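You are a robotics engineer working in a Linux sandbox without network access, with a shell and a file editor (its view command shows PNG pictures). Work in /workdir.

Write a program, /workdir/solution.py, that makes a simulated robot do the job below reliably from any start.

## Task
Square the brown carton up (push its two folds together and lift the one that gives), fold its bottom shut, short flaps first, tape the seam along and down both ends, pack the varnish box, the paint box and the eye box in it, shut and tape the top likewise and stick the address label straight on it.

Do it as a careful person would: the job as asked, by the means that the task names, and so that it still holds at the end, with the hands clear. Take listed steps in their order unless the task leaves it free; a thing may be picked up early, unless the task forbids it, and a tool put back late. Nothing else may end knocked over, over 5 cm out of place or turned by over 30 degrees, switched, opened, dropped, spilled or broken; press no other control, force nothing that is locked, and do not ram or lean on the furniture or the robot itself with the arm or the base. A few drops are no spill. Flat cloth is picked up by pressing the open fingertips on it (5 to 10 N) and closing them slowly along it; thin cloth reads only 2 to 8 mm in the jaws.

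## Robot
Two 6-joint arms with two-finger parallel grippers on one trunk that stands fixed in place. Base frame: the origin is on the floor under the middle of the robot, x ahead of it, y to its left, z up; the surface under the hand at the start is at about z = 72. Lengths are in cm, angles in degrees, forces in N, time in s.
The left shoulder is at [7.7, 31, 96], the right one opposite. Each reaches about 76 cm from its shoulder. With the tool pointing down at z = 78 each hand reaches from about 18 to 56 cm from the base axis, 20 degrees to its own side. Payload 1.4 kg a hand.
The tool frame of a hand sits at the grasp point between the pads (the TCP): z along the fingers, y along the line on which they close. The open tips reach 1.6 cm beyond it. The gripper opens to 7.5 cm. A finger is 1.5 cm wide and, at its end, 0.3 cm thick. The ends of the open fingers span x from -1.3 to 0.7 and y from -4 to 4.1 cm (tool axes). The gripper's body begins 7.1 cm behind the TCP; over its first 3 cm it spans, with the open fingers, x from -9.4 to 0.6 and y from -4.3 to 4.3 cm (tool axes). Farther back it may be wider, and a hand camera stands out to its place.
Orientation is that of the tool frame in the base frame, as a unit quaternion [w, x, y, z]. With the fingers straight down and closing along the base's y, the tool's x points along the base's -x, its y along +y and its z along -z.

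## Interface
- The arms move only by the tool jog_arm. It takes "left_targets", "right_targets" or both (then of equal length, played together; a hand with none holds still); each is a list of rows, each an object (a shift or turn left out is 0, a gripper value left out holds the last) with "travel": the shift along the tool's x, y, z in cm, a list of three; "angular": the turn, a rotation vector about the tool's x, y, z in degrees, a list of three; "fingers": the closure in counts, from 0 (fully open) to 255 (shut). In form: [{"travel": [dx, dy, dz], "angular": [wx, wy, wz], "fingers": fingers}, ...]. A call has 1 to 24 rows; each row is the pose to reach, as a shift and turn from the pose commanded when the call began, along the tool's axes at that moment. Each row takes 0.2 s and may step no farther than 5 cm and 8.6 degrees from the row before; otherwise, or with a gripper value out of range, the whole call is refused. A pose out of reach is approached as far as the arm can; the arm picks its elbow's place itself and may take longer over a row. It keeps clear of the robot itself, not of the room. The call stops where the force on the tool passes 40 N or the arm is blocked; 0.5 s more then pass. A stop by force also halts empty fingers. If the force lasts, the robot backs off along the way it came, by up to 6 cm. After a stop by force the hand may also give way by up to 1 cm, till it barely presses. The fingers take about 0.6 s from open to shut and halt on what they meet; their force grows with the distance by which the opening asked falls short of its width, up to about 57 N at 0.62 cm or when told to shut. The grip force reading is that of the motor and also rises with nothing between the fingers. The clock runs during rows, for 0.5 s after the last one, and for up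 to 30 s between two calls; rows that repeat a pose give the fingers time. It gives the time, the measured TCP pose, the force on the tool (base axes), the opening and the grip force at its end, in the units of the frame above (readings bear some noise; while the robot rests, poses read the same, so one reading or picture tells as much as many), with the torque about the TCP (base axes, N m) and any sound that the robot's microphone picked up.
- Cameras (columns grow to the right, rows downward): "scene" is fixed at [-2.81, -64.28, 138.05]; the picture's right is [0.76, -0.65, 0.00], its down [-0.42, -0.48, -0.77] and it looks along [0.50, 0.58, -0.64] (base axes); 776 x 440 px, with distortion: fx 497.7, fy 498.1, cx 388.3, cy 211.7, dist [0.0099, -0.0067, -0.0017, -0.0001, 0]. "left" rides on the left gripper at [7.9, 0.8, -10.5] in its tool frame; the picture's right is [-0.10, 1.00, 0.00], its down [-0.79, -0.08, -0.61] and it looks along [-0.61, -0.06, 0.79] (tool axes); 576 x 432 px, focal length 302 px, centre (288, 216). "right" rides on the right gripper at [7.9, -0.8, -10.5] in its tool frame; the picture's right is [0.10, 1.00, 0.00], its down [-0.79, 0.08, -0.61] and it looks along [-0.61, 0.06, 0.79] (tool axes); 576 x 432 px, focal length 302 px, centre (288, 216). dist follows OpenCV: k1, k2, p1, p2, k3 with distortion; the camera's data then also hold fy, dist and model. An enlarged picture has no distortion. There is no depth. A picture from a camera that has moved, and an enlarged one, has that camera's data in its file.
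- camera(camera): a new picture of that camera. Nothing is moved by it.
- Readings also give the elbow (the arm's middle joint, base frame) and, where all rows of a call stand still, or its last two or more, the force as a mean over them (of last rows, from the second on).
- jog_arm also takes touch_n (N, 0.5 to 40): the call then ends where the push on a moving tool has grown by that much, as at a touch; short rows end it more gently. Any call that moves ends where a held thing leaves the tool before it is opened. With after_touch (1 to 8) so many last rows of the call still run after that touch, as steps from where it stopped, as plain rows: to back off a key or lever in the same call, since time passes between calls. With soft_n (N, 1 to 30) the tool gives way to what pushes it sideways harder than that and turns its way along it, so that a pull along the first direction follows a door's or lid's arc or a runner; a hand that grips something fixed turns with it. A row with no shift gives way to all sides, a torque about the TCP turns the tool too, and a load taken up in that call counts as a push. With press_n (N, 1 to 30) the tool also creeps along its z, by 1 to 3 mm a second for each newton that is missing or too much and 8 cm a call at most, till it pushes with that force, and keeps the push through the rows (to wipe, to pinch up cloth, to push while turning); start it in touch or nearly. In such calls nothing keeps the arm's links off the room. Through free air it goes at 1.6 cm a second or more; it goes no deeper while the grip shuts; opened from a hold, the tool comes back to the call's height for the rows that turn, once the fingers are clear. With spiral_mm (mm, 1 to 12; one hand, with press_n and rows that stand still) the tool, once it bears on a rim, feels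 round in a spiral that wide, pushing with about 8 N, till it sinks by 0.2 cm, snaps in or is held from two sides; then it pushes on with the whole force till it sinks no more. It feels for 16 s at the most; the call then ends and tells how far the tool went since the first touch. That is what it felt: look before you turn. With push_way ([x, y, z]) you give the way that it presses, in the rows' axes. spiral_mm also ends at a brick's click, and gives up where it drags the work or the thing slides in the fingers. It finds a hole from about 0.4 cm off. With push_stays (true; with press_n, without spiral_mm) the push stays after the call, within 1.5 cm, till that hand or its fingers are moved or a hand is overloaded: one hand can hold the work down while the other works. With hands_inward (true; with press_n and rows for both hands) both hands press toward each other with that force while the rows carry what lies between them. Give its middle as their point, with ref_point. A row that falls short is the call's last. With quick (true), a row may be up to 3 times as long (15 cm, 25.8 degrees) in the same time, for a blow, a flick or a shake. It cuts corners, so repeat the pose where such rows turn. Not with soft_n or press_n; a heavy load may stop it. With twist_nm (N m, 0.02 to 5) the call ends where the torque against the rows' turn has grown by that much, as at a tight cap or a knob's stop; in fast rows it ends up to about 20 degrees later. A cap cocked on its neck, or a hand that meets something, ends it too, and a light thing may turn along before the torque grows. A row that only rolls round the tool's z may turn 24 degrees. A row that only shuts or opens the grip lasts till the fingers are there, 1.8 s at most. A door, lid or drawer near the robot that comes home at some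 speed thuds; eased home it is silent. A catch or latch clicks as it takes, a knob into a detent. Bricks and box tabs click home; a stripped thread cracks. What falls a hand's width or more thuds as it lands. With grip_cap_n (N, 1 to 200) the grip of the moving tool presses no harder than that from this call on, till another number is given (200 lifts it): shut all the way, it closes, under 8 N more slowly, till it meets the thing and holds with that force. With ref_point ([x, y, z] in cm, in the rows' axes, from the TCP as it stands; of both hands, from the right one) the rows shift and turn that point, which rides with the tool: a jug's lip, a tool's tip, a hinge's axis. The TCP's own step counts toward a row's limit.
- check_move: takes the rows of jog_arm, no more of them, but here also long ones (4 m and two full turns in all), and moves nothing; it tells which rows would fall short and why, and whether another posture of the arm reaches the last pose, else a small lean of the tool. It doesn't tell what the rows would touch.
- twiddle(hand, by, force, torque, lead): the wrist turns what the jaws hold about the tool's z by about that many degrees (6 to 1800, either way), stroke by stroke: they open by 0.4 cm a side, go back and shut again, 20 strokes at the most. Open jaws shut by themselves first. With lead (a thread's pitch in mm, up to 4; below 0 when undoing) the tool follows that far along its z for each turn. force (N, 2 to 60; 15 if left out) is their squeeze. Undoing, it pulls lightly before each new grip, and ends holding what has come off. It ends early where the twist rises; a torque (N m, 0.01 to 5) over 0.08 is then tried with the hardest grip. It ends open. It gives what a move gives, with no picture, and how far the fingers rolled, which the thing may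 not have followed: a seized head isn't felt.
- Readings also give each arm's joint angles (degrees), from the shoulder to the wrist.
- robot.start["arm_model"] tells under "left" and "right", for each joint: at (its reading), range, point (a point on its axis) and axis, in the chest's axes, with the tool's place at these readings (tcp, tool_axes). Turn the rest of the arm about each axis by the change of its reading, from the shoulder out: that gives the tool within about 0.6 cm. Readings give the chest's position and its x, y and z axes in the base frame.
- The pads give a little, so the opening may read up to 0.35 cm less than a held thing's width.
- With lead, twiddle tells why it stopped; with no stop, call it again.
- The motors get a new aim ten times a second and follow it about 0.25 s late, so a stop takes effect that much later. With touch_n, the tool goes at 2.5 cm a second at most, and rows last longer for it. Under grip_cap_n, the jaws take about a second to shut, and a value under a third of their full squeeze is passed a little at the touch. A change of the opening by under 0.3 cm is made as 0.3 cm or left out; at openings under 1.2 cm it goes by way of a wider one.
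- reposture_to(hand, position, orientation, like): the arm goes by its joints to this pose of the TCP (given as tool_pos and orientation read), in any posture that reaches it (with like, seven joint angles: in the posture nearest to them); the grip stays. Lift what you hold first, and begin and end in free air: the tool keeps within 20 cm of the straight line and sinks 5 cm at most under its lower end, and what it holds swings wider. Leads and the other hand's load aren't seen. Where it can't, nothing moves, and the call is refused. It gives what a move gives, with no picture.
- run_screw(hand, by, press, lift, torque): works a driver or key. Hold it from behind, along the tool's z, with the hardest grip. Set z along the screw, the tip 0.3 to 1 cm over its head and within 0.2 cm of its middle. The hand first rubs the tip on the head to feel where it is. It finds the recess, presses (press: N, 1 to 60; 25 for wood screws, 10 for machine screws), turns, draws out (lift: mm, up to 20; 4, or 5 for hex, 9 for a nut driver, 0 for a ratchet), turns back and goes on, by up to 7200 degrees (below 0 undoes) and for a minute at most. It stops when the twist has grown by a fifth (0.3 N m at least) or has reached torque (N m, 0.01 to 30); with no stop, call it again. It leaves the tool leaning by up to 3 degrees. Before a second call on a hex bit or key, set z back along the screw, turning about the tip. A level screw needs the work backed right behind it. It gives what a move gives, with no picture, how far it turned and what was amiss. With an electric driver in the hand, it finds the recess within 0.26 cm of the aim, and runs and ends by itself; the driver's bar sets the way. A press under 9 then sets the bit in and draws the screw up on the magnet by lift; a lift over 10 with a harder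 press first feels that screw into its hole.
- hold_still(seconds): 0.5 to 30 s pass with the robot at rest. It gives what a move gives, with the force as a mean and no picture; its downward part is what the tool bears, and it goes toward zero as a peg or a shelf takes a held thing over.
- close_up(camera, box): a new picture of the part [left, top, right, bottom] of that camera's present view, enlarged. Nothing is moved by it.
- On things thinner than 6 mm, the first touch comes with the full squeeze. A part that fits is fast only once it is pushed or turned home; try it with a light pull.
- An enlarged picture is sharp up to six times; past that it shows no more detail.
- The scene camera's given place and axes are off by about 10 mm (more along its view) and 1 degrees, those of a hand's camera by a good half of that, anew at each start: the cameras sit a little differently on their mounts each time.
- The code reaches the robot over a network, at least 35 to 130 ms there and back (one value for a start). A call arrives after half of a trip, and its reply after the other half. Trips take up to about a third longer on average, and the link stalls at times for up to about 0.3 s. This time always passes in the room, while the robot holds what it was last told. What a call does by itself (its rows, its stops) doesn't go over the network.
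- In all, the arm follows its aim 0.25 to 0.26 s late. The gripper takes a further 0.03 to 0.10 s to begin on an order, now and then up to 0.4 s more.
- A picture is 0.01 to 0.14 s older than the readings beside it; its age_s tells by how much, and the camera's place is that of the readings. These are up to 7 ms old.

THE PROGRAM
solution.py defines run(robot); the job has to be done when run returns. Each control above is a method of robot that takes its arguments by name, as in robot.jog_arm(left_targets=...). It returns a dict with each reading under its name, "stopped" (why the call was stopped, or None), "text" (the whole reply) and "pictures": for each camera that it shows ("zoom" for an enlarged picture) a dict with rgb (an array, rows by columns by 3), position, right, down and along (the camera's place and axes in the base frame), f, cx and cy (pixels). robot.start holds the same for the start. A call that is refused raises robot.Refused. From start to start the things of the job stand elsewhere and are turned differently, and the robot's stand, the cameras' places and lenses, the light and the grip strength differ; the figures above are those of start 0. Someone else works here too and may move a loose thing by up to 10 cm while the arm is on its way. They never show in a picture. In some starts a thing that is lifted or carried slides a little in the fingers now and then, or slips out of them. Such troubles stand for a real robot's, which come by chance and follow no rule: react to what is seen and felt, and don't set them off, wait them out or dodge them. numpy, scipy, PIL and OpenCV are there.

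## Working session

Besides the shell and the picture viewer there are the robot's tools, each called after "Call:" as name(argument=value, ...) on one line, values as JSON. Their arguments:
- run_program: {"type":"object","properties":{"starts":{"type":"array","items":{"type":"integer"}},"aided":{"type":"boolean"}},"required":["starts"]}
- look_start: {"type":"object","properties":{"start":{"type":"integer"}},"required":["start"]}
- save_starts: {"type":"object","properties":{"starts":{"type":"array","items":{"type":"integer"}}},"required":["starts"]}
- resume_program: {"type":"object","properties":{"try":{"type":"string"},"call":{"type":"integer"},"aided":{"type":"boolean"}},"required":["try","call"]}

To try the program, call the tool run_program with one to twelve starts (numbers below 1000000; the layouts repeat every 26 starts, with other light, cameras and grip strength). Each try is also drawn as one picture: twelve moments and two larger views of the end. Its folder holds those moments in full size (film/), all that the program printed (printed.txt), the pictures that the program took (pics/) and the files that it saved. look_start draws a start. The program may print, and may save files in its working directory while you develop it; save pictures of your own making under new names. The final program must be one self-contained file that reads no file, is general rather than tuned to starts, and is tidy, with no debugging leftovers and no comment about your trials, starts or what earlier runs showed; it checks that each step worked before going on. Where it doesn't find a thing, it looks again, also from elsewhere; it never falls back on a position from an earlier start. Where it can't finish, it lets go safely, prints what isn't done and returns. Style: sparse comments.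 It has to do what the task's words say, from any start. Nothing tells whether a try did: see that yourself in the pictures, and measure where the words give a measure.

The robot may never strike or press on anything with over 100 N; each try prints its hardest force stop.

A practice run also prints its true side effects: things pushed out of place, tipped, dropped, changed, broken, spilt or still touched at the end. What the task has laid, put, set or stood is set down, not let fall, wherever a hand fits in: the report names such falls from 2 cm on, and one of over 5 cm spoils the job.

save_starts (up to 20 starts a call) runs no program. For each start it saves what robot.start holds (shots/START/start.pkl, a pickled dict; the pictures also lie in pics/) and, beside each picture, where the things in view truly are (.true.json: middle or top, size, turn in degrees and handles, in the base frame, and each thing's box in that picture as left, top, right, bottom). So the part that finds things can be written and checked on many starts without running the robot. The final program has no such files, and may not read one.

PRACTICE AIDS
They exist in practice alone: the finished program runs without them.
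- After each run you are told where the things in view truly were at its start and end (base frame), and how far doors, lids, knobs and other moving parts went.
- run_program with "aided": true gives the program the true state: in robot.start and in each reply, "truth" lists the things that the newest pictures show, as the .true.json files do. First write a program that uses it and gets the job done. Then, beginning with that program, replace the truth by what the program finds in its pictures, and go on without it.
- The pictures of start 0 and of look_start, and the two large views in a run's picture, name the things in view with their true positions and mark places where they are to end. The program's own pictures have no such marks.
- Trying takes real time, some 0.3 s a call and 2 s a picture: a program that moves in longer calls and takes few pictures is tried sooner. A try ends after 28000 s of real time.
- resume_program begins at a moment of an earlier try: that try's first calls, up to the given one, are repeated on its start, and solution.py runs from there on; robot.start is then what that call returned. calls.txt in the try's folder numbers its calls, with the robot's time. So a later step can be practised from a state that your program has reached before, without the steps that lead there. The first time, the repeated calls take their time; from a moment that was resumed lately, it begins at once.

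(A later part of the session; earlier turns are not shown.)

Call:
run_program(starts=[234,235,236,237,238,239,240,241,242,243])

```text
start 234: the program ran to its end; ended at 1624 s after 842 calls; force stops 0; side effects: none; picture: runs/102_start234/film.png
truly, at the start (base frame, cm): brown carton middle [45.1, -16.1, 72.2], turned -122.0 degrees; varnish box middle [35.7, 7.6, 74.1], turned 95.0 degrees; brown carton inside top [41.3, -13.8, 79.8], turned -122.0 degrees; paint box middle [46.1, 8.4, 73.6], turned 126.0 degrees; eye box middle [44.6, 21.1, 73.4], turned 63.0 degrees; address label middle [59.6, 5.0, 79.5], turned -77.0 degrees; brown carton back bottom flap middle [29.6, -24.2, 73.1], turned to 0.0 degrees (shut 90.0, open 0.0); brown carton right bottom flap middle [28.4, -27.0, 72.4], turned to -0.0 degrees (shut 90.0, open 0.0); brown carton front bottom flap middle [37.5, -11.4, 72.2], turned to 0.0 degrees (shut 90.0, open 0.0); brown carton left bottom flap middle [39.4, -9.1, 72.8], turned to 0.0 degrees (shut 90.0, open 0.0); brown carton back wall middle [37.2, -28.9, 73.1], turned to 178.0 degrees (shut 90.0, open 0.0); brown carton right wall middle [35.6, -31.4, 72.4], turned to 2.0 degrees (shut 90.0, open 0.0); brown carton left wall middle [46.6, -13.5, 72.8], turned to 2.0 degrees (shut 90.0, open 0.0); label feeder middle [62.1, 5.6, 75.7], turned -77.0 degrees; brown carton back top flap middle [44.8, -33.5, 73.1], turned to 0.0 degrees (shut 90.0, open 0.0); brown carton right top flap middle [42.9, -35.9, 72.4], turned to -0.0 degrees (shut 90.0, open 0.0)
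truly, at the end (base frame, cm): brown carton middle [46.9, -21.0, 77.2], turned -80.0 degrees; address label middle [36.3, -22.8, 82.5], turned -171.0 degrees; brown carton right top flap middle [40.5, -29.1, 81.9], turned to 89.9 degrees (shut 90.0, open 0.0); brown carton back top flap middle [35.6, -23.0, 82.3], turned to 90.2 degrees (shut 90.0, open 0.0); brown carton right wall middle [41.2, -32.9, 77.2], turned to 89.8 degrees (shut 90.0, open 0.0); brown carton back wall middle [31.8, -23.6, 77.2], turned to 90.2 degrees (shut 90.0, open 0.0); gift tray middle [25.3, 55.0, 73.7], turned -90.0 degrees; brown carton front top flap middle [43.2, -21.6, 82.3], turned to 90.2 degrees (shut 90.0, open 0.0); brown carton left top flap middle [38.2, -15.6, 81.9], turned to 89.9 degrees (shut 90.0, open 0.0); folded yellow t-shirt middle [46.5, 54.5, 75.0], turned -89.0 degrees; folded blue t-shirt middle [45.7, 54.9, 73.0], turned -91.0 degrees; red tape gun middle [47.9, -59.5, 74.9], turned -10.0 degrees
truly, parts that move: brown carton back bottom flap turns from 90 (shut) to 0 (open) degrees: 0 at the start, -0.6 to 90.3 on the way, 90 at the end; brown carton right bottom flap turns from 90 (shut) to 0 (open) degrees: -0 at the start, -0 to 107.7 on the way, 89.7 at the end; brown carton front bottom flap turns from 90 (shut) to 0 (open) degrees: 0 at the start, -1.6 to 90.3 on the way, 90 at the end; brown carton left bottom flap turns from 90 (shut) to 0 (open) degrees: 0 at the start, 0 to 109.6 on the way, 89.7 at the end; brown carton back wall turns from 90 (shut) to 0 (open) degrees: 178 at the start, 45 to 178 on the way, 90.2 at the end; brown carton right wall turns from 90 (shut) to 0 (open) degrees: 2 at the start, 2 to 135 on the way, 89.8 at the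 end; brown carton left wall turns from 90 (shut) to 0 (open) degrees: 2 at the start, 2 to 135 on the way, 89.8 at the end; brown carton back top flap turns from 90 (shut) to 0 (open) degrees: 0 at the start, -1.5 to 90.3 on the way, 90.2 at the end

start 235: the program ran to its end; ended at 1533 s after 840 calls; force stops 0; side effects: none; picture: runs/102_start235/film.png
truly, at the start (base frame, cm): brown carton middle [33.5, -14.9, 72.2], turned -90.0 degrees; varnish box middle [46.6, 15.1, 74.1], turned 96.0 degrees; brown carton inside top [29.1, -14.9, 79.8], turned -90.0 degrees; paint box middle [28.1, 20.5, 73.6], turned -146.0 degrees; eye box middle [33.0, 0.7, 73.4], turned 19.0 degrees; address label middle [57.1, 8.2, 79.5], turned -68.0 degrees; brown carton back wall middle [33.4, -29.9, 73.1], turned to 178.0 degrees (shut 90.0, open 0.0); brown carton front top flap middle [42.4, -15.0, 72.2], turned to 0.0 degrees (shut 90.0, open 0.0); brown carton back top flap middle [42.3, -29.9, 73.1], turned to 0.0 degrees (shut 90.0, open 0.0); brown carton left wall middle [33.6, -11.9, 72.8], turned to 2.0 degrees (shut 90.0, open 0.0); brown carton left top flap middle [42.1, -11.9, 72.8], turned to 0.0 degrees (shut 90.0, open 0.0); brown carton right wall middle [33.4, -32.9, 72.4], turned to 2.0 degrees (shut 90.0, open 0.0); brown carton right top flap middle [41.9, -33.0, 72.4], turned to -0.0 degrees (shut 90.0, open 0.0); brown carton front bottom flap middle [24.7, -14.8, 72.2], turned to 0.0 degrees (shut 90.0, open 0.0); brown carton back bottom flap middle [24.6, -29.8, 73.1], turned to 0.0 degrees (shut 90.0, open 0.0); brown carton left bottom flap middle [25.1, -11.8, 72.8], turned to 0.0 degrees (shut 90.0, open 0.0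)
truly, at the end (base frame, cm): brown carton middle [46.0, -21.2, 77.2], turned -93.0 degrees; address label middle [34.9, -20.3, 82.5], turned 176.0 degrees; brown carton right top flap middle [37.9, -27.6, 81.9], turned to 89.9 degrees (shut 90.0, open 0.0); brown carton right wall middle [37.7, -31.4, 77.2], turned to 89.9 degrees (shut 90.0, open 0.0); brown carton back top flap middle [34.5, -20.5, 82.3], turned to 90.2 degrees (shut 90.0, open 0.0); brown carton back wall middle [30.6, -20.3, 77.2], turned to 90.1 degrees (shut 90.0, open 0.0); brown carton front top flap middle [42.2, -21.0, 82.3], turned to 90.2 degrees (shut 90.0, open 0.0); red tape gun middle [47.0, -58.2, 74.9], turned 1.0 degrees
truly, parts that move: brown carton back wall turns from 90 (shut) to 0 (open) degrees: 178 at the start, 45 to 178 on the way, 90.1 at the end; brown carton front top flap turns from 90 (shut) to 0 (open) degrees: 0 at the start, -3.7 to 90.3 on the way, 90.2 at the end; brown carton back top flap turns from 90 (shut) to 0 (open) degrees: 0 at the start, 0 to 90.3 on the way, 90.2 at the end; brown carton left wall turns from 90 (shut) to 0 (open) degrees: 2 at the start, 2 to 135 on the way, 89.9 at the end; brown carton left top flap turns from 90 (shut) to 0 (open) degrees: 0 at the start, -0.7 to 105.2 on the way, 89.9 at the end; brown carton right wall turns from 90 (shut) to 0 (open) degrees: 2 at the start, 2 to 135 on the way, 89.9 at the end; brown carton right top flap turns from 90 (shut) to 0 (open) degrees: -0 at the start, -0 to 106.9 on the way, 89.9 at the end; brown carton front bottom flap turns from 90 (shut) to 0 (open) degrees: 0 at the start, -1.1 to 90.3 on the way, 90 at the end

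start 236: the program ran to its end; ended at 1614 s after 854 calls; force stops 0; side effects: none; picture: runs/102_start236/film.png
truly, at the start (base frame, cm): brown carton middle [51.1, -21.3, 72.2], turned -70.0 degrees; varnish box middle [41.7, 8.4, 74.1], turned -131.0 degrees; brown carton inside top [46.9, -22.8, 79.8], turned -70.0 degrees; paint box middle [56.0, 20.3, 73.6], turned 82.0 degrees; eye box middle [45.1, 21.2, 73.4], turned 25.0 degrees; address label middle [53.0, 3.0, 79.5], turned -104.0 degrees; brown carton left bottom flap middle [42.0, -21.3, 72.8], turned to 0.0 degrees (shut 90.0, open 0.0); brown carton front bottom flap middle [42.7, -24.2, 72.2], turned to 0.0 degrees (shut 90.0, open 0.0); brown carton left wall middle [50.0, -18.4, 72.8], turned to 2.0 degrees (shut 90.0, open 0.0); gift tray middle [35.3, 55.0, 73.7], turned -90.0 degrees; brown carton back bottom flap middle [47.7, -38.4, 73.1], turned to 0.0 degrees (shut 90.0, open 0.0); brown carton left top flap middle [58.0, -15.6, 72.8], turned to 0.0 degrees (shut 90.0, open 0.0); brown carton back wall middle [56.1, -35.4, 73.1], turned to 178.0 degrees (shut 90.0, open 0.0); brown carton front top flap middle [59.4, -18.3, 72.2], turned to 0.0 degrees (shut 90.0, open 0.0); label feeder middle [55.6, 2.3, 75.7], turned -104.0 degrees; folded yellow t-shirt middle [56.5, 54.5, 75.0], turned -89.0 degrees
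truly, at the end (base frame, cm): brown carton middle [51.0, -20.9, 77.2], turned -102.0 degrees; address label middle [40.2, -19.1, 82.5], turned 168.0 degrees; brown carton right top flap middle [42.0, -26.0, 81.9], turned to 89.9 degrees (shut 90.0, open 0.0); brown carton right wall middle [41.2, -29.7, 77.2], turned to 89.7 degrees (shut 90.0, open 0.0); gift tray middle [35.3, 55.0, 73.7], turned -90.0 degrees; brown carton back top flap middle [39.7, -18.5, 82.3], turned to 90.2 degrees (shut 90.0, open 0.0); brown carton back wall middle [36.0, -17.6, 77.2], turned to 90.3 degrees (shut 90.0, open 0.0); brown carton front top flap middle [47.3, -20.1, 82.3], turned to 90.2 degrees (shut 90.0, open 0.0); brown carton left top flap middle [45.0, -12.6, 81.9], turned to 89.9 degrees (shut 90.0, open 0.0)
truly, parts that move: brown carton left bottom flap turns from 90 (shut) to 0 (open) degrees: 0 at the start, 0 to 110.1 on the way, 89.7 at the end; brown carton front bottom flap turns from 90 (shut) to 0 (open) degrees: 0 at the start, -1.9 to 90.3 on the way, 90 at the end; brown carton left wall turns from 90 (shut) to 0 (open) degrees: 2 at the start, 2 to 135 on the way, 89.7 at the end; brown carton back bottom flap turns from 90 (shut) to 0 (open) degrees: 0 at the start, -1 to 90.3 on the way, 90 at the end; brown carton left top flap turns from 90 (shut) to 0 (open) degrees: 0 at the start, -0.2 to 106.8 on the way, 89.9 at the end; brown carton back wall turns from 90 (shut) to 0 (open) degrees: 178 at the start, 45 to 178 on the way, 90.3 at the end; brown carton front top flap turns from 90 (shut) to 0 (open) degrees: 0 at the start, -3.8 to 90.3 on the way, 90.2 at the end; brown carton back top flap turns from 90 (shut) to 0 (open) degrees: 0 at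 the start, -1.5 to 90.3 on the way, 90.2 at the end

start 237: the program ran to its end; ended at 1595 s after 829 calls; force stops 0; side effects: none; picture: runs/102_start237/film.png
truly, at the start (base frame, cm): brown carton middle [43.1, -11.7, 72.2], turned -78.0 degrees; varnish box middle [52.0, 23.8, 74.1], turned -13.0 degrees; brown carton inside top [38.8, -12.6, 79.8], turned -78.0 degrees; paint box middle [53.9, 9.9, 73.6], turned -84.0 degrees; eye box middle [62.4, 6.1, 73.4], turned -154.0 degrees; address label middle [64.3, 18.5, 79.5], turned -91.0 degrees; brown carton left bottom flap middle [34.2, -10.5, 72.8], turned to 0.0 degrees (shut 90.0, open 0.0); brown carton front bottom flap middle [34.4, -13.5, 72.2], turned to 0.0 degrees (shut 90.0, open 0.0); brown carton left wall middle [42.5, -8.8, 72.8], turned to 2.0 degrees (shut 90.0, open 0.0); brown carton back bottom flap middle [37.5, -28.2, 73.1], turned to 0.0 degrees (shut 90.0, open 0.0); brown carton left top flap middle [50.8, -7.0, 72.8], turned to 0.0 degrees (shut 90.0, open 0.0); brown carton back wall middle [46.2, -26.4, 73.1], turned to 178.0 degrees (shut 90.0, open 0.0); brown carton front top flap middle [51.8, -9.9, 72.2], turned to 0.0 degrees (shut 90.0, open 0.0); brown carton right bottom flap middle [38.5, -31.1, 72.4], turned to -0.0 degrees (shut 90.0, open 0.0); brown carton right wall middle [46.9, -29.3, 72.4], turned to 2.0 degrees (shut 90.0, open 0.0); brown carton back top flap middle [54.9, -24.5, 73.1], turned to 0.0 degrees (shut 90.0, open 0.0)
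truly, at the end (base frame, cm): brown carton middle [46.5, -15.5, 77.2], turned -102.0 degrees; address label middle [35.8, -13.5, 82.5], turned 168.0 degrees; brown carton right top flap middle [37.5, -20.6, 81.9], turned to 89.9 degrees (shut 90.0, open 0.0); brown carton right wall middle [36.7, -24.3, 77.2], turned to 89.8 degrees (shut 90.0, open 0.0); gift tray middle [30.3, 65.0, 73.7], turned -90.0 degrees; brown carton front top flap middle [42.7, -14.7, 82.3], turned to 90.2 degrees (shut 90.0, open 0.0)
truly, parts that move: brown carton left bottom flap turns from 90 (shut) to 0 (open) degrees: 0 at the start, 0 to 108.5 on the way, 89.7 at the end; brown carton front bottom flap turns from 90 (shut) to 0 (open) degrees: 0 at the start, -0.2 to 90.3 on the way, 90 at the end; brown carton left wall turns from 90 (shut) to 0 (open) degrees: 2 at the start, 2 to 135 on the way, 89.8 at the end; brown carton back bottom flap turns from 90 (shut) to 0 (open) degrees: 0 at the start, -0.2 to 90.3 on the way, 90.1 at the end; brown carton left top flap turns from 90 (shut) to 0 (open) degrees: 0 at the start, -1.2 to 108.2 on the way, 89.9 at the end; brown carton back wall turns from 90 (shut) to 0 (open) degrees: 178 at the start, 45 to 178 on the way, 90.2 at the end; brown carton front top flap turns from 90 (shut) to 0 (open) degrees: 0 at the start, -1.9 to 90.3 on the way, 90.2 at the end; brown carton right bottom flap turns from 90 (shut) to 0 (open) degrees: -0 at the start, -0 to 110.5 on the way, 89.7 at the end
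Taking stock, because the paint box has slipped out of the fingers.

start 238: the program ran to its end; ended at 1558 s after 831 calls; force stops 0; side effects: none; picture: runs/102_start238/film.png
truly, at the start (base frame, cm): brown carton middle [38.8, -14.5, 72.2], turned -90.0 degrees; varnish box middle [31.3, 28.8, 74.1], turned 90.0 degrees; brown carton inside top [34.3, -14.5, 79.8], turned -90.0 degrees; paint box middle [27.0, 3.2, 73.6], turned -145.0 degrees; eye box middle [27.3, 19.8, 73.4], turned -170.0 degrees; address label middle [50.3, 12.0, 79.5], turned -90.0 degrees; label feeder middle [52.9, 12.0, 75.7], turned -90.0 degrees; brown carton left bottom flap middle [30.3, -11.5, 72.8], turned to 0.0 degrees (shut 90.0, open 0.0); brown carton front bottom flap middle [29.9, -14.5, 72.2], turned to 0.0 degrees (shut 90.0, open 0.0); brown carton left wall middle [38.8, -11.5, 72.8], turned to 2.0 degrees (shut 90.0, open 0.0); brown carton back bottom flap middle [29.9, -29.5, 73.1], turned to 0.0 degrees (shut 90.0, open 0.0); brown carton back wall middle [38.8, -29.5, 73.1], turned to 178.0 degrees (shut 90.0, open 0.0); brown carton right bottom flap middle [30.3, -32.5, 72.4], turned to -0.0 degrees (shut 90.0, open 0.0); brown carton left top flap middle [47.3, -11.5, 72.8], turned to 0.0 degrees (shut 90.0, open 0.0); brown carton front top flap middle [47.7, -14.5, 72.2], turned to 0.0 degrees (shut 90.0, open 0.0); brown carton right wall middle [38.8, -32.5, 72.4], turned to 2.0 degrees (shut 90.0, open 0.0)
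truly, at the end (base frame, cm): brown carton middle [45.2, -13.0, 77.2], turned -107.0 degrees; address label middle [35.0, -10.5, 82.5], turned 163.0 degrees; gift tray middle [20.3, 60.0, 73.7], turned -90.0 degrees; brown carton right top flap middle [35.9, -17.4, 81.9], turned to 89.9 degrees (shut 90.0, open 0.0); brown carton right wall middle [34.8, -21.1, 77.2], turned to 89.9 degrees (shut 90.0, open 0.0); red tape gun middle [40.4, -54.7, 74.9], turned 10.0 degrees; folded yellow t-shirt middle [41.5, 59.5, 75.0], turned -89.0 degrees; folded blue t-shirt middle [40.7, 59.9, 73.0], turned -91.0 degrees; brown carton back top flap middle [34.2, -9.8, 82.3], turned to 90.2 degrees (shut 90.0, open 0.0); brown carton front top flap middle [41.6, -11.9, 82.3], turned to 90.2 degrees (shut 90.0, open 0.0)
truly, parts that move: brown carton left bottom flap turns from 90 (shut) to 0 (open) degrees: 0 at the start, 0 to 106.2 on the way, 89.7 at the end; brown carton front bottom flap turns from 90 (shut) to 0 (open) degrees: 0 at the start, -2.3 to 90.3 on the way, 90 at the end; brown carton left wall turns from 90 (shut) to 0 (open) degrees: 2 at the start, 2 to 135 on the way, 89.9 at the end; brown carton back bottom flap turns from 90 (shut) to 0 (open) degrees: 0 at the start, -3 to 90.3 on the way, 90 at the end; brown carton back wall turns from 90 (shut) to 0 (open) degrees: 178 at the start, 45 to 178 on the way, 90.1 at the end; brown carton right bottom flap turns from 90 (shut) to 0 (open) degrees: -0 at the start, -0 to 111.7 on the way, 89.7 at the end; brown carton left top flap turns from 90 (shut) to 0 (open) degrees: 0 at the start, -0.8 to 105 on the way, 89.9 at the end; brown carton front top flap turns from 90 (shut) to 0 (open) degrees: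 0 at the start, -2.4 to 90.3 on the way, 90.2 at the end

start 239: the program ran to its end; ended at 1592 s after 866 calls; force stops 0; side effects: none; picture: runs/102_start239/film.png
truly, at the start (base frame, cm): varnish box middle [30.2, 0.6, 74.1], turned 90.0 degrees; brown carton inside top [39.6, -29.8, 79.8], turned -92.0 degrees; paint box middle [43.2, -6.7, 73.6], turned -99.0 degrees; eye box middle [48.9, 13.3, 73.4], turned 163.0 degrees; address label middle [55.3, 2.0, 79.5], turned -90.0 degrees; folded yellow t-shirt middle [46.5, 49.5, 75.0], turned -89.0 degrees; brown carton front bottom flap middle [35.2, -29.7, 72.2], turned to 0.0 degrees (shut 90.0, open 0.0); folded blue t-shirt middle [45.7, 49.9, 73.0], turned -91.0 degrees; brown carton left bottom flap middle [35.7, -26.7, 72.8], turned to 0.0 degrees (shut 90.0, open 0.0); brown carton back bottom flap middle [34.7, -44.7, 73.1], turned to 0.0 degrees (shut 90.0, open 0.0); brown carton back wall middle [43.6, -44.9, 73.1], turned to 178.0 degrees (shut 90.0, open 0.0); brown carton left wall middle [44.2, -26.9, 72.8], turned to 2.0 degrees (shut 90.0, open 0.0); brown carton right bottom flap middle [35.0, -47.7, 72.4], turned to -0.0 degrees (shut 90.0, open 0.0); brown carton right wall middle [43.5, -48.0, 72.4], turned to 2.0 degrees (shut 90.0, open 0.0); gift tray middle [25.3, 50.0, 73.7], turned -90.0 degrees; brown carton front top flap middle [52.9, -30.2, 72.2], turned to 0.0 degrees (shut 90.0, open 0.0)
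truly, at the end (base frame, cm): brown carton middle [47.3, -19.7, 77.2], turned -78.0 degrees; address label middle [36.6, -21.5, 82.5], turned -169.0 degrees; brown carton right top flap middle [41.2, -28.0, 81.9], turned to 89.9 degrees (shut 90.0, open 0.0); gift tray middle [25.3, 50.0, 73.7], turned -90.0 degrees; brown carton back top flap middle [36.0, -22.1, 82.3], turned to 90.2 degrees (shut 90.0, open 0.0); brown carton back wall middle [32.3, -22.8, 77.2], turned to 90.2 degrees (shut 90.0, open 0.0); brown carton right wall middle [41.9, -31.7, 77.2], turned to 89.8 degrees (shut 90.0, open 0.0); brown carton front top flap middle [43.6, -20.5, 82.3], turned to 90.2 degrees (shut 90.0, open 0.0); folded yellow t-shirt middle [46.5, 49.5, 75.0], turned -89.0 degrees; folded blue t-shirt middle [45.7, 49.9, 73.0], turned -91.0 degrees
truly, parts that move: brown carton front bottom flap turns from 90 (shut) to 0 (open) degrees: 0 at the start, -1.6 to 90.3 on the way, 90 at the end; brown carton left bottom flap turns from 90 (shut) to 0 (open) degrees: 0 at the start, 0 to 97 on the way, 89.7 at the end; brown carton back bottom flap turns from 90 (shut) to 0 (open) degrees: 0 at the start, -0.5 to 90.3 on the way, 90 at the end; brown carton back wall turns from 90 (shut) to 0 (open) degrees: 178 at the start, 45 to 178 on the way, 90.2 at the end; brown carton left wall turns from 90 (shut) to 0 (open) degrees: 2 at the start, 2 to 135 on the way, 89.8 at the end; brown carton right bottom flap turns from 90 (shut) to 0 (open) degrees: -0 at the start, -0 to 106.5 on the way, 89.7 at the end; brown carton right wall turns from 90 (shut) to 0 (open) degrees: 2 at the start, 2 to 135 on the way, 89.8 at the end; brown carton front top flap turns from 90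 (shut) to 0 (open) degrees: 0 at the start, -3.2 to 90.3 on the way, 90.2 at the end

start 240: the program ran to its end; ended at 1639 s after 858 calls; force stops 0; side effects: none; picture: runs/102_start240/film.png
truly, at the start (base frame, cm): brown carton middle [44.9, -24.4, 72.2], turned -89.0 degrees; varnish box middle [45.6, 13.1, 74.1], turned 144.0 degrees; brown carton inside top [40.5, -24.5, 79.8], turned -89.0 degrees; paint box middle [33.2, 14.5, 73.6], turned -100.0 degrees; eye box middle [40.5, -3.1, 73.4], turned -171.0 degrees; address label middle [59.0, 10.3, 79.5], turned -91.0 degrees; brown carton left bottom flap middle [36.4, -21.5, 72.8], turned to 0.0 degrees (shut 90.0, open 0.0); brown carton front bottom flap middle [36.0, -24.6, 72.2], turned to 0.0 degrees (shut 90.0, open 0.0); brown carton left wall middle [44.9, -21.4, 72.8], turned to 2.0 degrees (shut 90.0, open 0.0); brown carton back bottom flap middle [36.3, -39.6, 73.1], turned to 0.0 degrees (shut 90.0, open 0.0); brown carton back wall middle [45.2, -39.4, 73.1], turned to 178.0 degrees (shut 90.0, open 0.0); brown carton right bottom flap middle [36.8, -42.6, 72.4], turned to -0.0 degrees (shut 90.0, open 0.0); brown carton left top flap middle [53.4, -21.2, 72.8], turned to 0.0 degrees (shut 90.0, open 0.0); brown carton front top flap middle [53.8, -24.2, 72.2], turned to 0.0 degrees (shut 90.0, open 0.0); brown carton right wall middle [45.3, -42.4, 72.4], turned to 2.0 degrees (shut 90.0, open 0.0); brown carton back top flap middle [54.1, -39.2, 73.1], turned to 0.0 degrees (shut 90.0, open 0.0)
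truly, at the end (base frame, cm): brown carton middle [48.0, -14.7, 77.2], turned -95.0 degrees; address label middle [37.1, -14.1, 82.5], turned 175.0 degrees; brown carton right top flap middle [39.7, -20.8, 81.9], turned to 89.9 degrees (shut 90.0, open 0.0); gift tray middle [30.3, 55.0, 73.7], turned -90.0 degrees; brown carton right wall middle [39.4, -24.6, 77.2], turned to 89.9 degrees (shut 90.0, open 0.0); brown carton back top flap middle [36.5, -13.6, 82.3], turned to 90.2 degrees (shut 90.0, open 0.0); brown carton back wall middle [32.7, -13.3, 77.2], turned to 90.1 degrees (shut 90.0, open 0.0); brown carton front top flap middle [44.2, -14.3, 82.3], turned to 90.2 degrees (shut 90.0, open 0.0); folded yellow t-shirt middle [51.5, 54.5, 75.0], turned -89.0 degrees; folded blue t-shirt middle [50.7, 54.9, 73.0], turned -91.0 degrees; brown carton left top flap middle [41.0, -7.2, 81.9], turned to 89.9 degrees (shut 90.0, open 0.0)
truly, parts that move: brown carton left bottom flap turns from 90 (shut) to 0 (open) degrees: 0 at the start, 0 to 125.5 on the way, 89.7 at the end; brown carton front bottom flap turns from 90 (shut) to 0 (open) degrees: 0 at the start, -1.4 to 90.3 on the way, 90 at the end; brown carton left wall turns from 90 (shut) to 0 (open) degrees: 2 at the start, 2 to 135 on the way, 89.9 at the end; brown carton back bottom flap turns from 90 (shut) to 0 (open) degrees: 0 at the start, -0.4 to 90.3 on the way, 90 at the end; brown carton back wall turns from 90 (shut) to 0 (open) degrees: 178 at the start, 45 to 178 on the way, 90.1 at the end; brown carton right bottom flap turns from 90 (shut) to 0 (open) degrees: -0 at the start, -0 to 108.2 on the way, 89.7 at the end; brown carton left top flap turns from 90 (shut) to 0 (open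) degrees: 0 at the start, -0.6 to 107.2 on the way, 89.9 at the end; brown carton front top flap turns from 90 (shut) to 0 (open) degrees: 0 at the start, -2.1 to 90.3 on the way, 90.2 at the end

start 241: the program ran to its end; ended at 1596 s after 852 calls; force stops 0; side effects: none; picture: runs/102_start241/film.png
truly, at the start (base frame, cm): brown carton middle [49.6, -18.6, 72.2], turned -88.0 degrees; varnish box middle [41.1, 1.8, 74.1], turned -89.0 degrees; brown carton inside top [45.1, -18.8, 79.8], turned -88.0 degrees; paint box middle [59.0, 24.7, 73.6], turned -7.0 degrees; eye box middle [46.8, 11.5, 73.4], turned 164.0 degrees; address label middle [60.9, 11.3, 79.5], turned -119.0 degrees; brown carton front bottom flap middle [40.7, -19.0, 72.2], turned to 0.0 degrees (shut 90.0, open 0.0); brown carton left bottom flap middle [41.0, -16.0, 72.8], turned to 0.0 degrees (shut 90.0, open 0.0); brown carton back bottom flap middle [41.3, -34.0, 73.1], turned to 0.0 degrees (shut 90.0, open 0.0); brown carton left wall middle [49.5, -15.6, 72.8], turned to 2.0 degrees (shut 90.0, open 0.0); brown carton back wall middle [50.2, -33.6, 73.1], turned to 178.0 degrees (shut 90.0, open 0.0); brown carton right bottom flap middle [41.9, -37.0, 72.4], turned to -0.0 degrees (shut 90.0, open 0.0); brown carton right wall middle [50.4, -36.6, 72.4], turned to 2.0 degrees (shut 90.0, open 0.0); brown carton left top flap middle [57.9, -15.2, 72.8], turned to 0.0 degrees (shut 90.0, open 0.0); brown carton front top flap middle [58.5, -18.2, 72.2], turned to 0.0 degrees (shut 90.0, open 0.0); brown carton back top flap middle [59.1, -33.2, 73.1], turned to 0.0 degrees (shut 90.0, open 0.0)
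truly, at the end (base frame, cm): brown carton middle [50.3, -13.0, 77.2], turned -94.0 degrees; address label middle [39.5, -12.7, 82.5], turned 176.0 degrees; brown carton right top flap middle [42.1, -19.3, 81.9], turned to 89.9 degrees (shut 90.0, open 0.0); brown carton right wall middle [41.9, -23.1, 77.2], turned to 89.8 degrees (shut 90.0, open 0.0); gift tray middle [35.3, 60.0, 73.7], turned -90.0 degrees; brown carton back top flap middle [38.8, -12.2, 82.3], turned to 90.2 degrees (shut 90.0, open 0.0); brown carton back wall middle [35.0, -11.9, 77.2], turned to 90.2 degrees (shut 90.0, open 0.0); brown carton front top flap middle [46.5, -12.7, 82.3], turned to 90.2 degrees (shut 90.0, open 0.0)
truly, parts that move: brown carton front bottom flap turns from 90 (shut) to 0 (open) degrees: 0 at the start, -2.4 to 90.3 on the way, 90 at the end; brown carton left bottom flap turns from 90 (shut) to 0 (open) degrees: 0 at the start, 0 to 122.8 on the way, 89.7 at the end; brown carton back bottom flap turns from 90 (shut) to 0 (open) degrees: 0 at the start, -0.9 to 90.3 on the way, 90 at the end; brown carton left wall turns from 90 (shut) to 0 (open) degrees: 2 at the start, 2 to 135 on the way, 89.8 at the end; brown carton back wall turns from 90 (shut) to 0 (open) degrees: 178 at the start, 45 to 178 on the way, 90.2 at the end; brown carton right bottom flap turns from 90 (shut) to 0 (open) degrees: -0 at the start, -0 to 108.9 on the way, 89.7 at the end; brown carton right wall turns from 90 (shut) to 0 (open) degrees: 2 at the start, 2 to 135 on the way, 89.8 at the end; brown carton left top flap turns from 90 (shut) to 0 (open) degrees: 0 at the start, -1 to 107.1 on the way, 89.9 at the end

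start 242: the program ran to its end; ended at 1658 s after 856 calls; force stops 0; side effects: none; picture: runs/102_start242/film.png
truly, at the start (base frame, cm): brown carton middle [43.8, -19.5, 72.2], turned -90.0 degrees; varnish box middle [32.3, 3.0, 74.1], turned -90.0 degrees; brown carton inside top [39.3, -19.5, 79.8], turned -90.0 degrees; paint box middle [47.5, 6.6, 73.6], turned 90.0 degrees; eye box middle [30.8, 15.9, 73.4], turned 61.0 degrees; address label middle [55.3, 7.0, 79.5], turned -90.0 degrees; brown carton left bottom flap middle [35.3, -16.5, 72.8], turned to 0.0 degrees (shut 90.0, open 0.0); brown carton front bottom flap middle [34.9, -19.5, 72.2], turned to 0.0 degrees (shut 90.0, open 0.0); brown carton left wall middle [43.8, -16.5, 72.8], turned to 2.0 degrees (shut 90.0, open 0.0); brown carton back bottom flap middle [34.9, -34.5, 73.1], turned to 0.0 degrees (shut 90.0, open 0.0); brown carton back wall middle [43.8, -34.5, 73.1], turned to 178.0 degrees (shut 90.0, open 0.0); brown carton left top flap middle [52.3, -16.5, 72.8], turned to 0.0 degrees (shut 90.0, open 0.0); brown carton front top flap middle [52.7, -19.5, 72.2], turned to 0.0 degrees (shut 90.0, open 0.0); brown carton right bottom flap middle [35.3, -37.5, 72.4], turned to -0.0 degrees (shut 90.0, open 0.0); brown carton right wall middle [43.8, -37.5, 72.4], turned to 2.0 degrees (shut 90.0, open 0.0); brown carton back top flap middle [52.7, -34.5, 73.1], turned to 0.0 degrees (shut 90.0, open 0.0)
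truly, at the end (base frame, cm): brown carton middle [47.2, -16.0, 77.2], turned -95.0 degrees; address label middle [36.3, -15.1, 82.5], turned 174.0 degrees; brown carton right top flap middle [38.9, -22.1, 81.9], turned to 89.9 degrees (shut 90.0, open 0.0); brown carton right wall middle [38.5, -25.9, 77.2], turned to 89.9 degrees (shut 90.0, open 0.0); brown carton back top flap middle [35.7, -14.9, 82.3], turned to 90.2 degrees (shut 90.0, open 0.0); brown carton back wall middle [31.9, -14.6, 77.2], turned to 90.1 degrees (shut 90.0, open 0.0); brown carton front top flap middle [43.4, -15.6, 82.3], turned to 90.2 degrees (shut 90.0, open 0.0); folded yellow t-shirt middle [46.5, 54.6, 75.0], turned -89.0 degrees; folded blue t-shirt middle [45.7, 54.9, 73.0], turned -91.0 degrees; red tape gun middle [45.3, -59.6, 74.9], turned 10.0 degrees
truly, parts that move: brown carton left bottom flap turns from 90 (shut) to 0 (open) degrees: 0 at the start, 0 to 117.7 on the way, 89.7 at the end; brown carton front bottom flap turns from 90 (shut) to 0 (open) degrees: 0 at the start, -1 to 90.3 on the way, 90 at the end; brown carton left wall turns from 90 (shut) to 0 (open) degrees: 2 at the start, 2 to 135 on the way, 89.9 at the end; brown carton back bottom flap turns from 90 (shut) to 0 (open) degrees: 0 at the start, -0.1 to 90.3 on the way, 90 at the end; brown carton back wall turns from 90 (shut) to 0 (open) degrees: 178 at the start, 45 to 178 on the way, 90.1 at the end; brown carton left top flap turns from 90 (shut) to 0 (open) degrees: 0 at the start, -0.5 to 109.6 on the way, 89.9 at the end; brown carton front top flap turns from 90 (shut) to 0 (open) degrees: 0 at the start, -2.1 to 90.3 on the way, 90.2 at the end; brown carton right bottom flap turns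 from 90 (shut) to 0 (open) degrees: -0 at the start, -0 to 106.2 on the way, 89.7 at the end

start 243: the program ran to its end; ended at 1952 s after 1044 calls; force stops 0; side effects: none; picture: runs/102_start243/film.png
truly, at the start (base frame, cm): varnish box middle [36.5, 29.6, 74.1], turned -94.0 degrees; brown carton inside top [45.1, -6.5, 79.8], turned -122.0 degrees; paint box middle [41.8, 12.4, 73.6], turned -89.0 degrees; eye box middle [48.6, 26.8, 73.4], turned 93.0 degrees; address label middle [51.1, 12.8, 79.5], turned -108.0 degrees; brown carton back bottom flap middle [33.4, -16.8, 73.1], turned to 0.0 degrees (shut 90.0, open 0.0); brown carton right bottom flap middle [32.1, -19.6, 72.4], turned to -0.0 degrees (shut 90.0, open 0.0); brown carton front bottom flap middle [41.4, -4.1, 72.2], turned to 0.0 degrees (shut 90.0, open 0.0); brown carton left bottom flap middle [43.3, -1.8, 72.8], turned to 0.0 degrees (shut 90.0, open 0.0); brown carton back wall middle [40.9, -21.5, 73.1], turned to 178.0 degrees (shut 90.0, open 0.0); brown carton right wall middle [39.3, -24.1, 72.4], turned to 2.0 degrees (shut 90.0, open 0.0); brown carton left wall middle [50.5, -6.3, 72.8], turned to 2.0 degrees (shut 90.0, open 0.0); label feeder middle [53.5, 12.0, 75.7], turned -108.0 degrees; brown carton back top flap middle [48.5, -26.3, 73.1], turned to 0.0 degrees (shut 90.0, open 0.0); brown carton right top flap middle [46.5, -28.6, 72.4], turned to -0.0 degrees (shut 90.0, open 0.0); brown carton front top flap middle [56.4, -13.6, 72.2], turned to 0.0 degrees (shut 90.0, open 0.0)
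truly, at the end (base frame, cm): brown carton middle [47.9, -18.8, 77.2], turned -96.0 degrees; brown carton right top flap middle [39.6, -24.8, 81.9], turned to 89.9 degrees (shut 90.0, open 0.0); brown carton right wall middle [39.2, -28.6, 77.2], turned to 89.8 degrees (shut 90.0, open 0.0); brown carton back top flap middle [36.4, -17.6, 82.3], turned to 90.2 degrees (shut 90.0, open 0.0); brown carton back wall middle [32.6, -17.2, 77.2], turned to 90.2 degrees (shut 90.0, open 0.0); brown carton front top flap middle [44.1, -18.4, 82.3], turned to 90.3 degrees (shut 90.0, open 0.0); red tape gun middle [40.3, -60.9, 74.9], turned 2.0 degrees
truly, parts that move: brown carton back bottom flap turns from 90 (shut) to 0 (open) degrees: 0 at the start, -1.7 to 90.3 on the way, 90 at the end; brown carton right bottom flap turns from 90 (shut) to 0 (open) degrees: -0 at the start, -0 to 109.5 on the way, 89.7 at the end; brown carton front bottom flap turns from 90 (shut) to 0 (open) degrees: 0 at the start, -2.4 to 90.3 on the way, 90 at the end; brown carton left bottom flap turns from 90 (shut) to 0 (open) degrees: 0 at the start, 0 to 115 on the way, 89.7 at the end; brown carton back wall turns from 90 (shut) to 0 (open) degrees: 178 at the start, 45 to 178 on the way, 90.2 at the end; brown carton right wall turns from 90 (shut) to 0 (open) degrees: 2 at the start, 2 to 135 on the way, 89.8 at the end; brown carton left wall turns from 90 (shut) to 0 (open) degrees: 2 at the start, 2 to 135 on the way, 89.8 at the end; brown carton back top flap turns from 90 (shut) to 0 (open) degrees: 0 at the start, -1.8 to 90.3 on the way, 90.2 at the end
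Taking stock, because the paint box has slipped out of the fingers.
Taking stock, because the label is not in the fingers.
Taking stock, because the label is not in the fingers.
Taking stock, because the label is not in the fingers.
Taking stock, because the label is not in the fingers.
Taking stock, because the label is not in the fingers.
Taking stock, because the label is not in the fingers.
Taking stock, because the label is not in the fingers.
Taking stock, because the label is not in the fingers.
Not done, because the label is not in the fingers: stick the label on; put the tape gun back
```

```bash
cd /workdir; python3 tools/checks.py 102 2>&1 | tail -5; ls runs/102_start243/pics | grep png | sort -n | tail -70 | tr '\n' ' '; echo; tail -5 runs/102_start243/calls.txt | cut -c1-200
```

```text
239 [(448, 451), (826, 830)] [451, 525, 579, 615, 830]
240 [(469, 472), (827, 830)] [472, 547, 586, 610, 830]
241 [(439, 442), (821, 824)] [442, 523, 574, 610, 824]
242 [(452, 455), (826, 829)] [455, 531, 570, 607, 829]
243 [(464, 467), (850, 853)] [467, 553, 591, 629, 853]
830_right.png 831_scene.png 840_left.png 841_right.png 842_scene.png 845_left.png 846_right.png 847_scene.png 850_left.png 853_right.png 857_left.png 858_scene.png 867_right.png 868_scene.png 877_left.png 878_right.png 879_scene.png 883_left.png 884_scene.png 893_right.png 894_scene.png 903_left.png 904_right.png 905_scene.png 909_left.png 910_scene.png 919_right.png 920_scene.png 929_left.png 930_right.png 931_scene.png 935_left.png 936_scene.png 945_right.png 946_scene.png 955_left.png 956_right.png 957_scene.png 961_left.png 962_scene.png 971_right.png 972_scene.png 981_left.png 982_right.png 983_scene.png 987_left.png 988_scene.png 997_right.png 998_scene.png 1007_left.png 1008_right.png 1009_scene.png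 1013_left.png 1014_scene.png 1023_right.png 1024_scene.png 1033_left.png 1034_right.png 1035_scene.png 1039_left.png 1040_scene.png 1049_right.png 1050_scene.png 1059_left.png 1060_right.png 1061_scene.png 1064_left.png 1065_scene.png 1074_right.png 1075_scene.png 
1040 1940.5 s jog_arm
1041 1941.2 s jog_arm
1042 1943.0 s jog_arm
1043 1947.2 s jog_arm
1044 1952.2 s jog_arm
```

View /workdir/runs/102_start243/film.png

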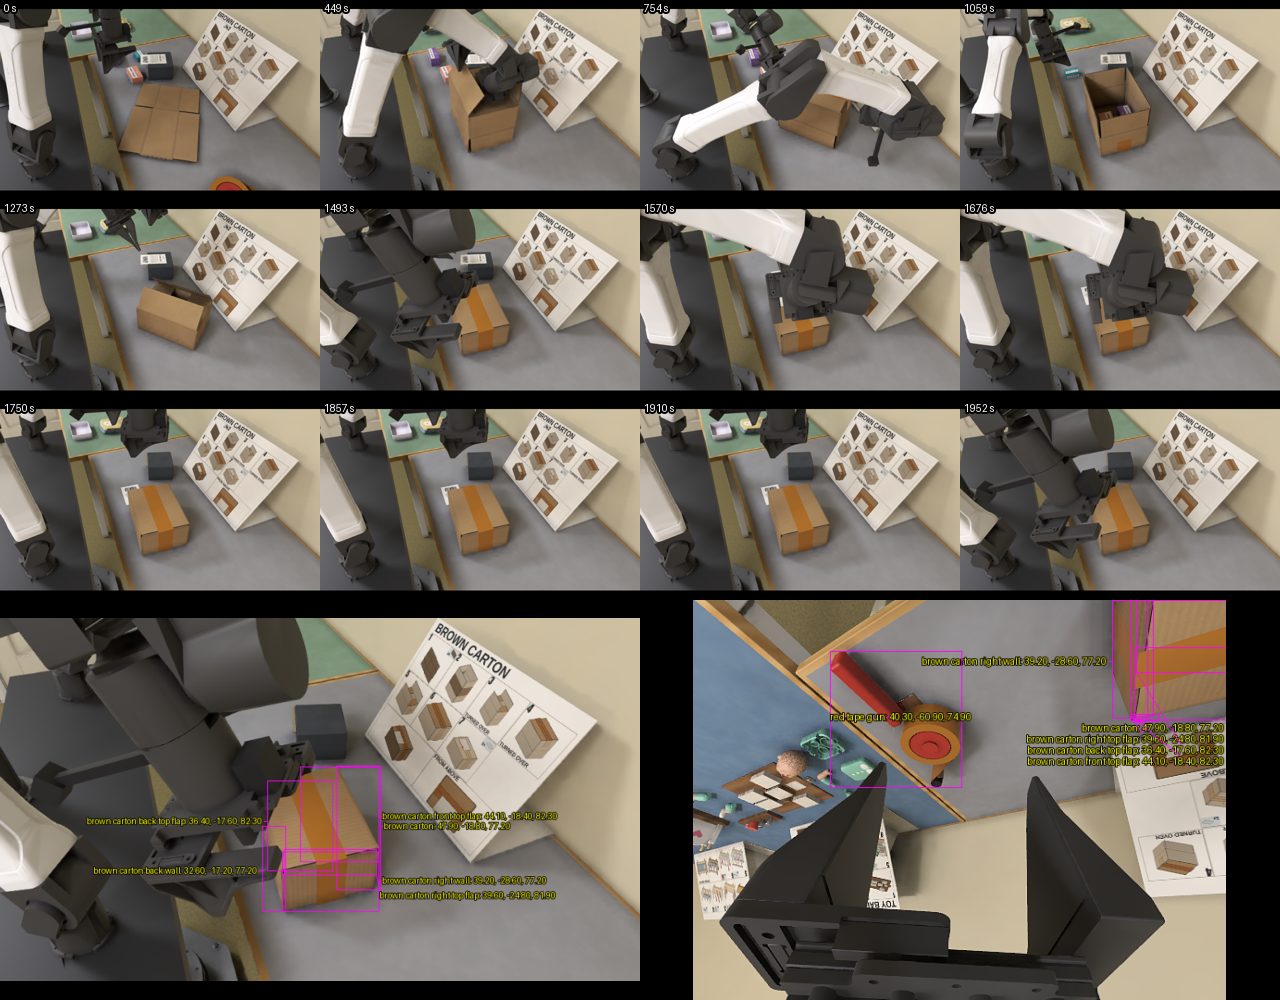

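```bash
cd /workdir && cp /tmp/m.png /tmp/chk1.png && cp /tmp/m2.png /tmp/chk2.png && python3 - <<'EOF'
import cv2,numpy as np
d='runs/102_start243/pics/'
fs='857_left 858_scene 867_right 868_scene 877_left 879_scene 883_left 884_scene 893_right 894_scene 903_left 905_scene 909_left 919_right 920_scene 935_left'.split()
ims=[]
for f in fs:
    i=cv2.imread(d+f+'.png')
    if 'scene' in f: i=i[20:380,150:630]
    i=cv2.resize(i,(400,300),interpolation=cv2.INTER_AREA);cv2.putText(i,f,(4,16),0,0.6,(0,255,255),2);ims.append(i)
cv2.imwrite('/tmp/l.png',np.vstack([np.hstack(ims[k:k+4]) for k in range(0,16,4)]))
EOF
```

```text
(no output)
```

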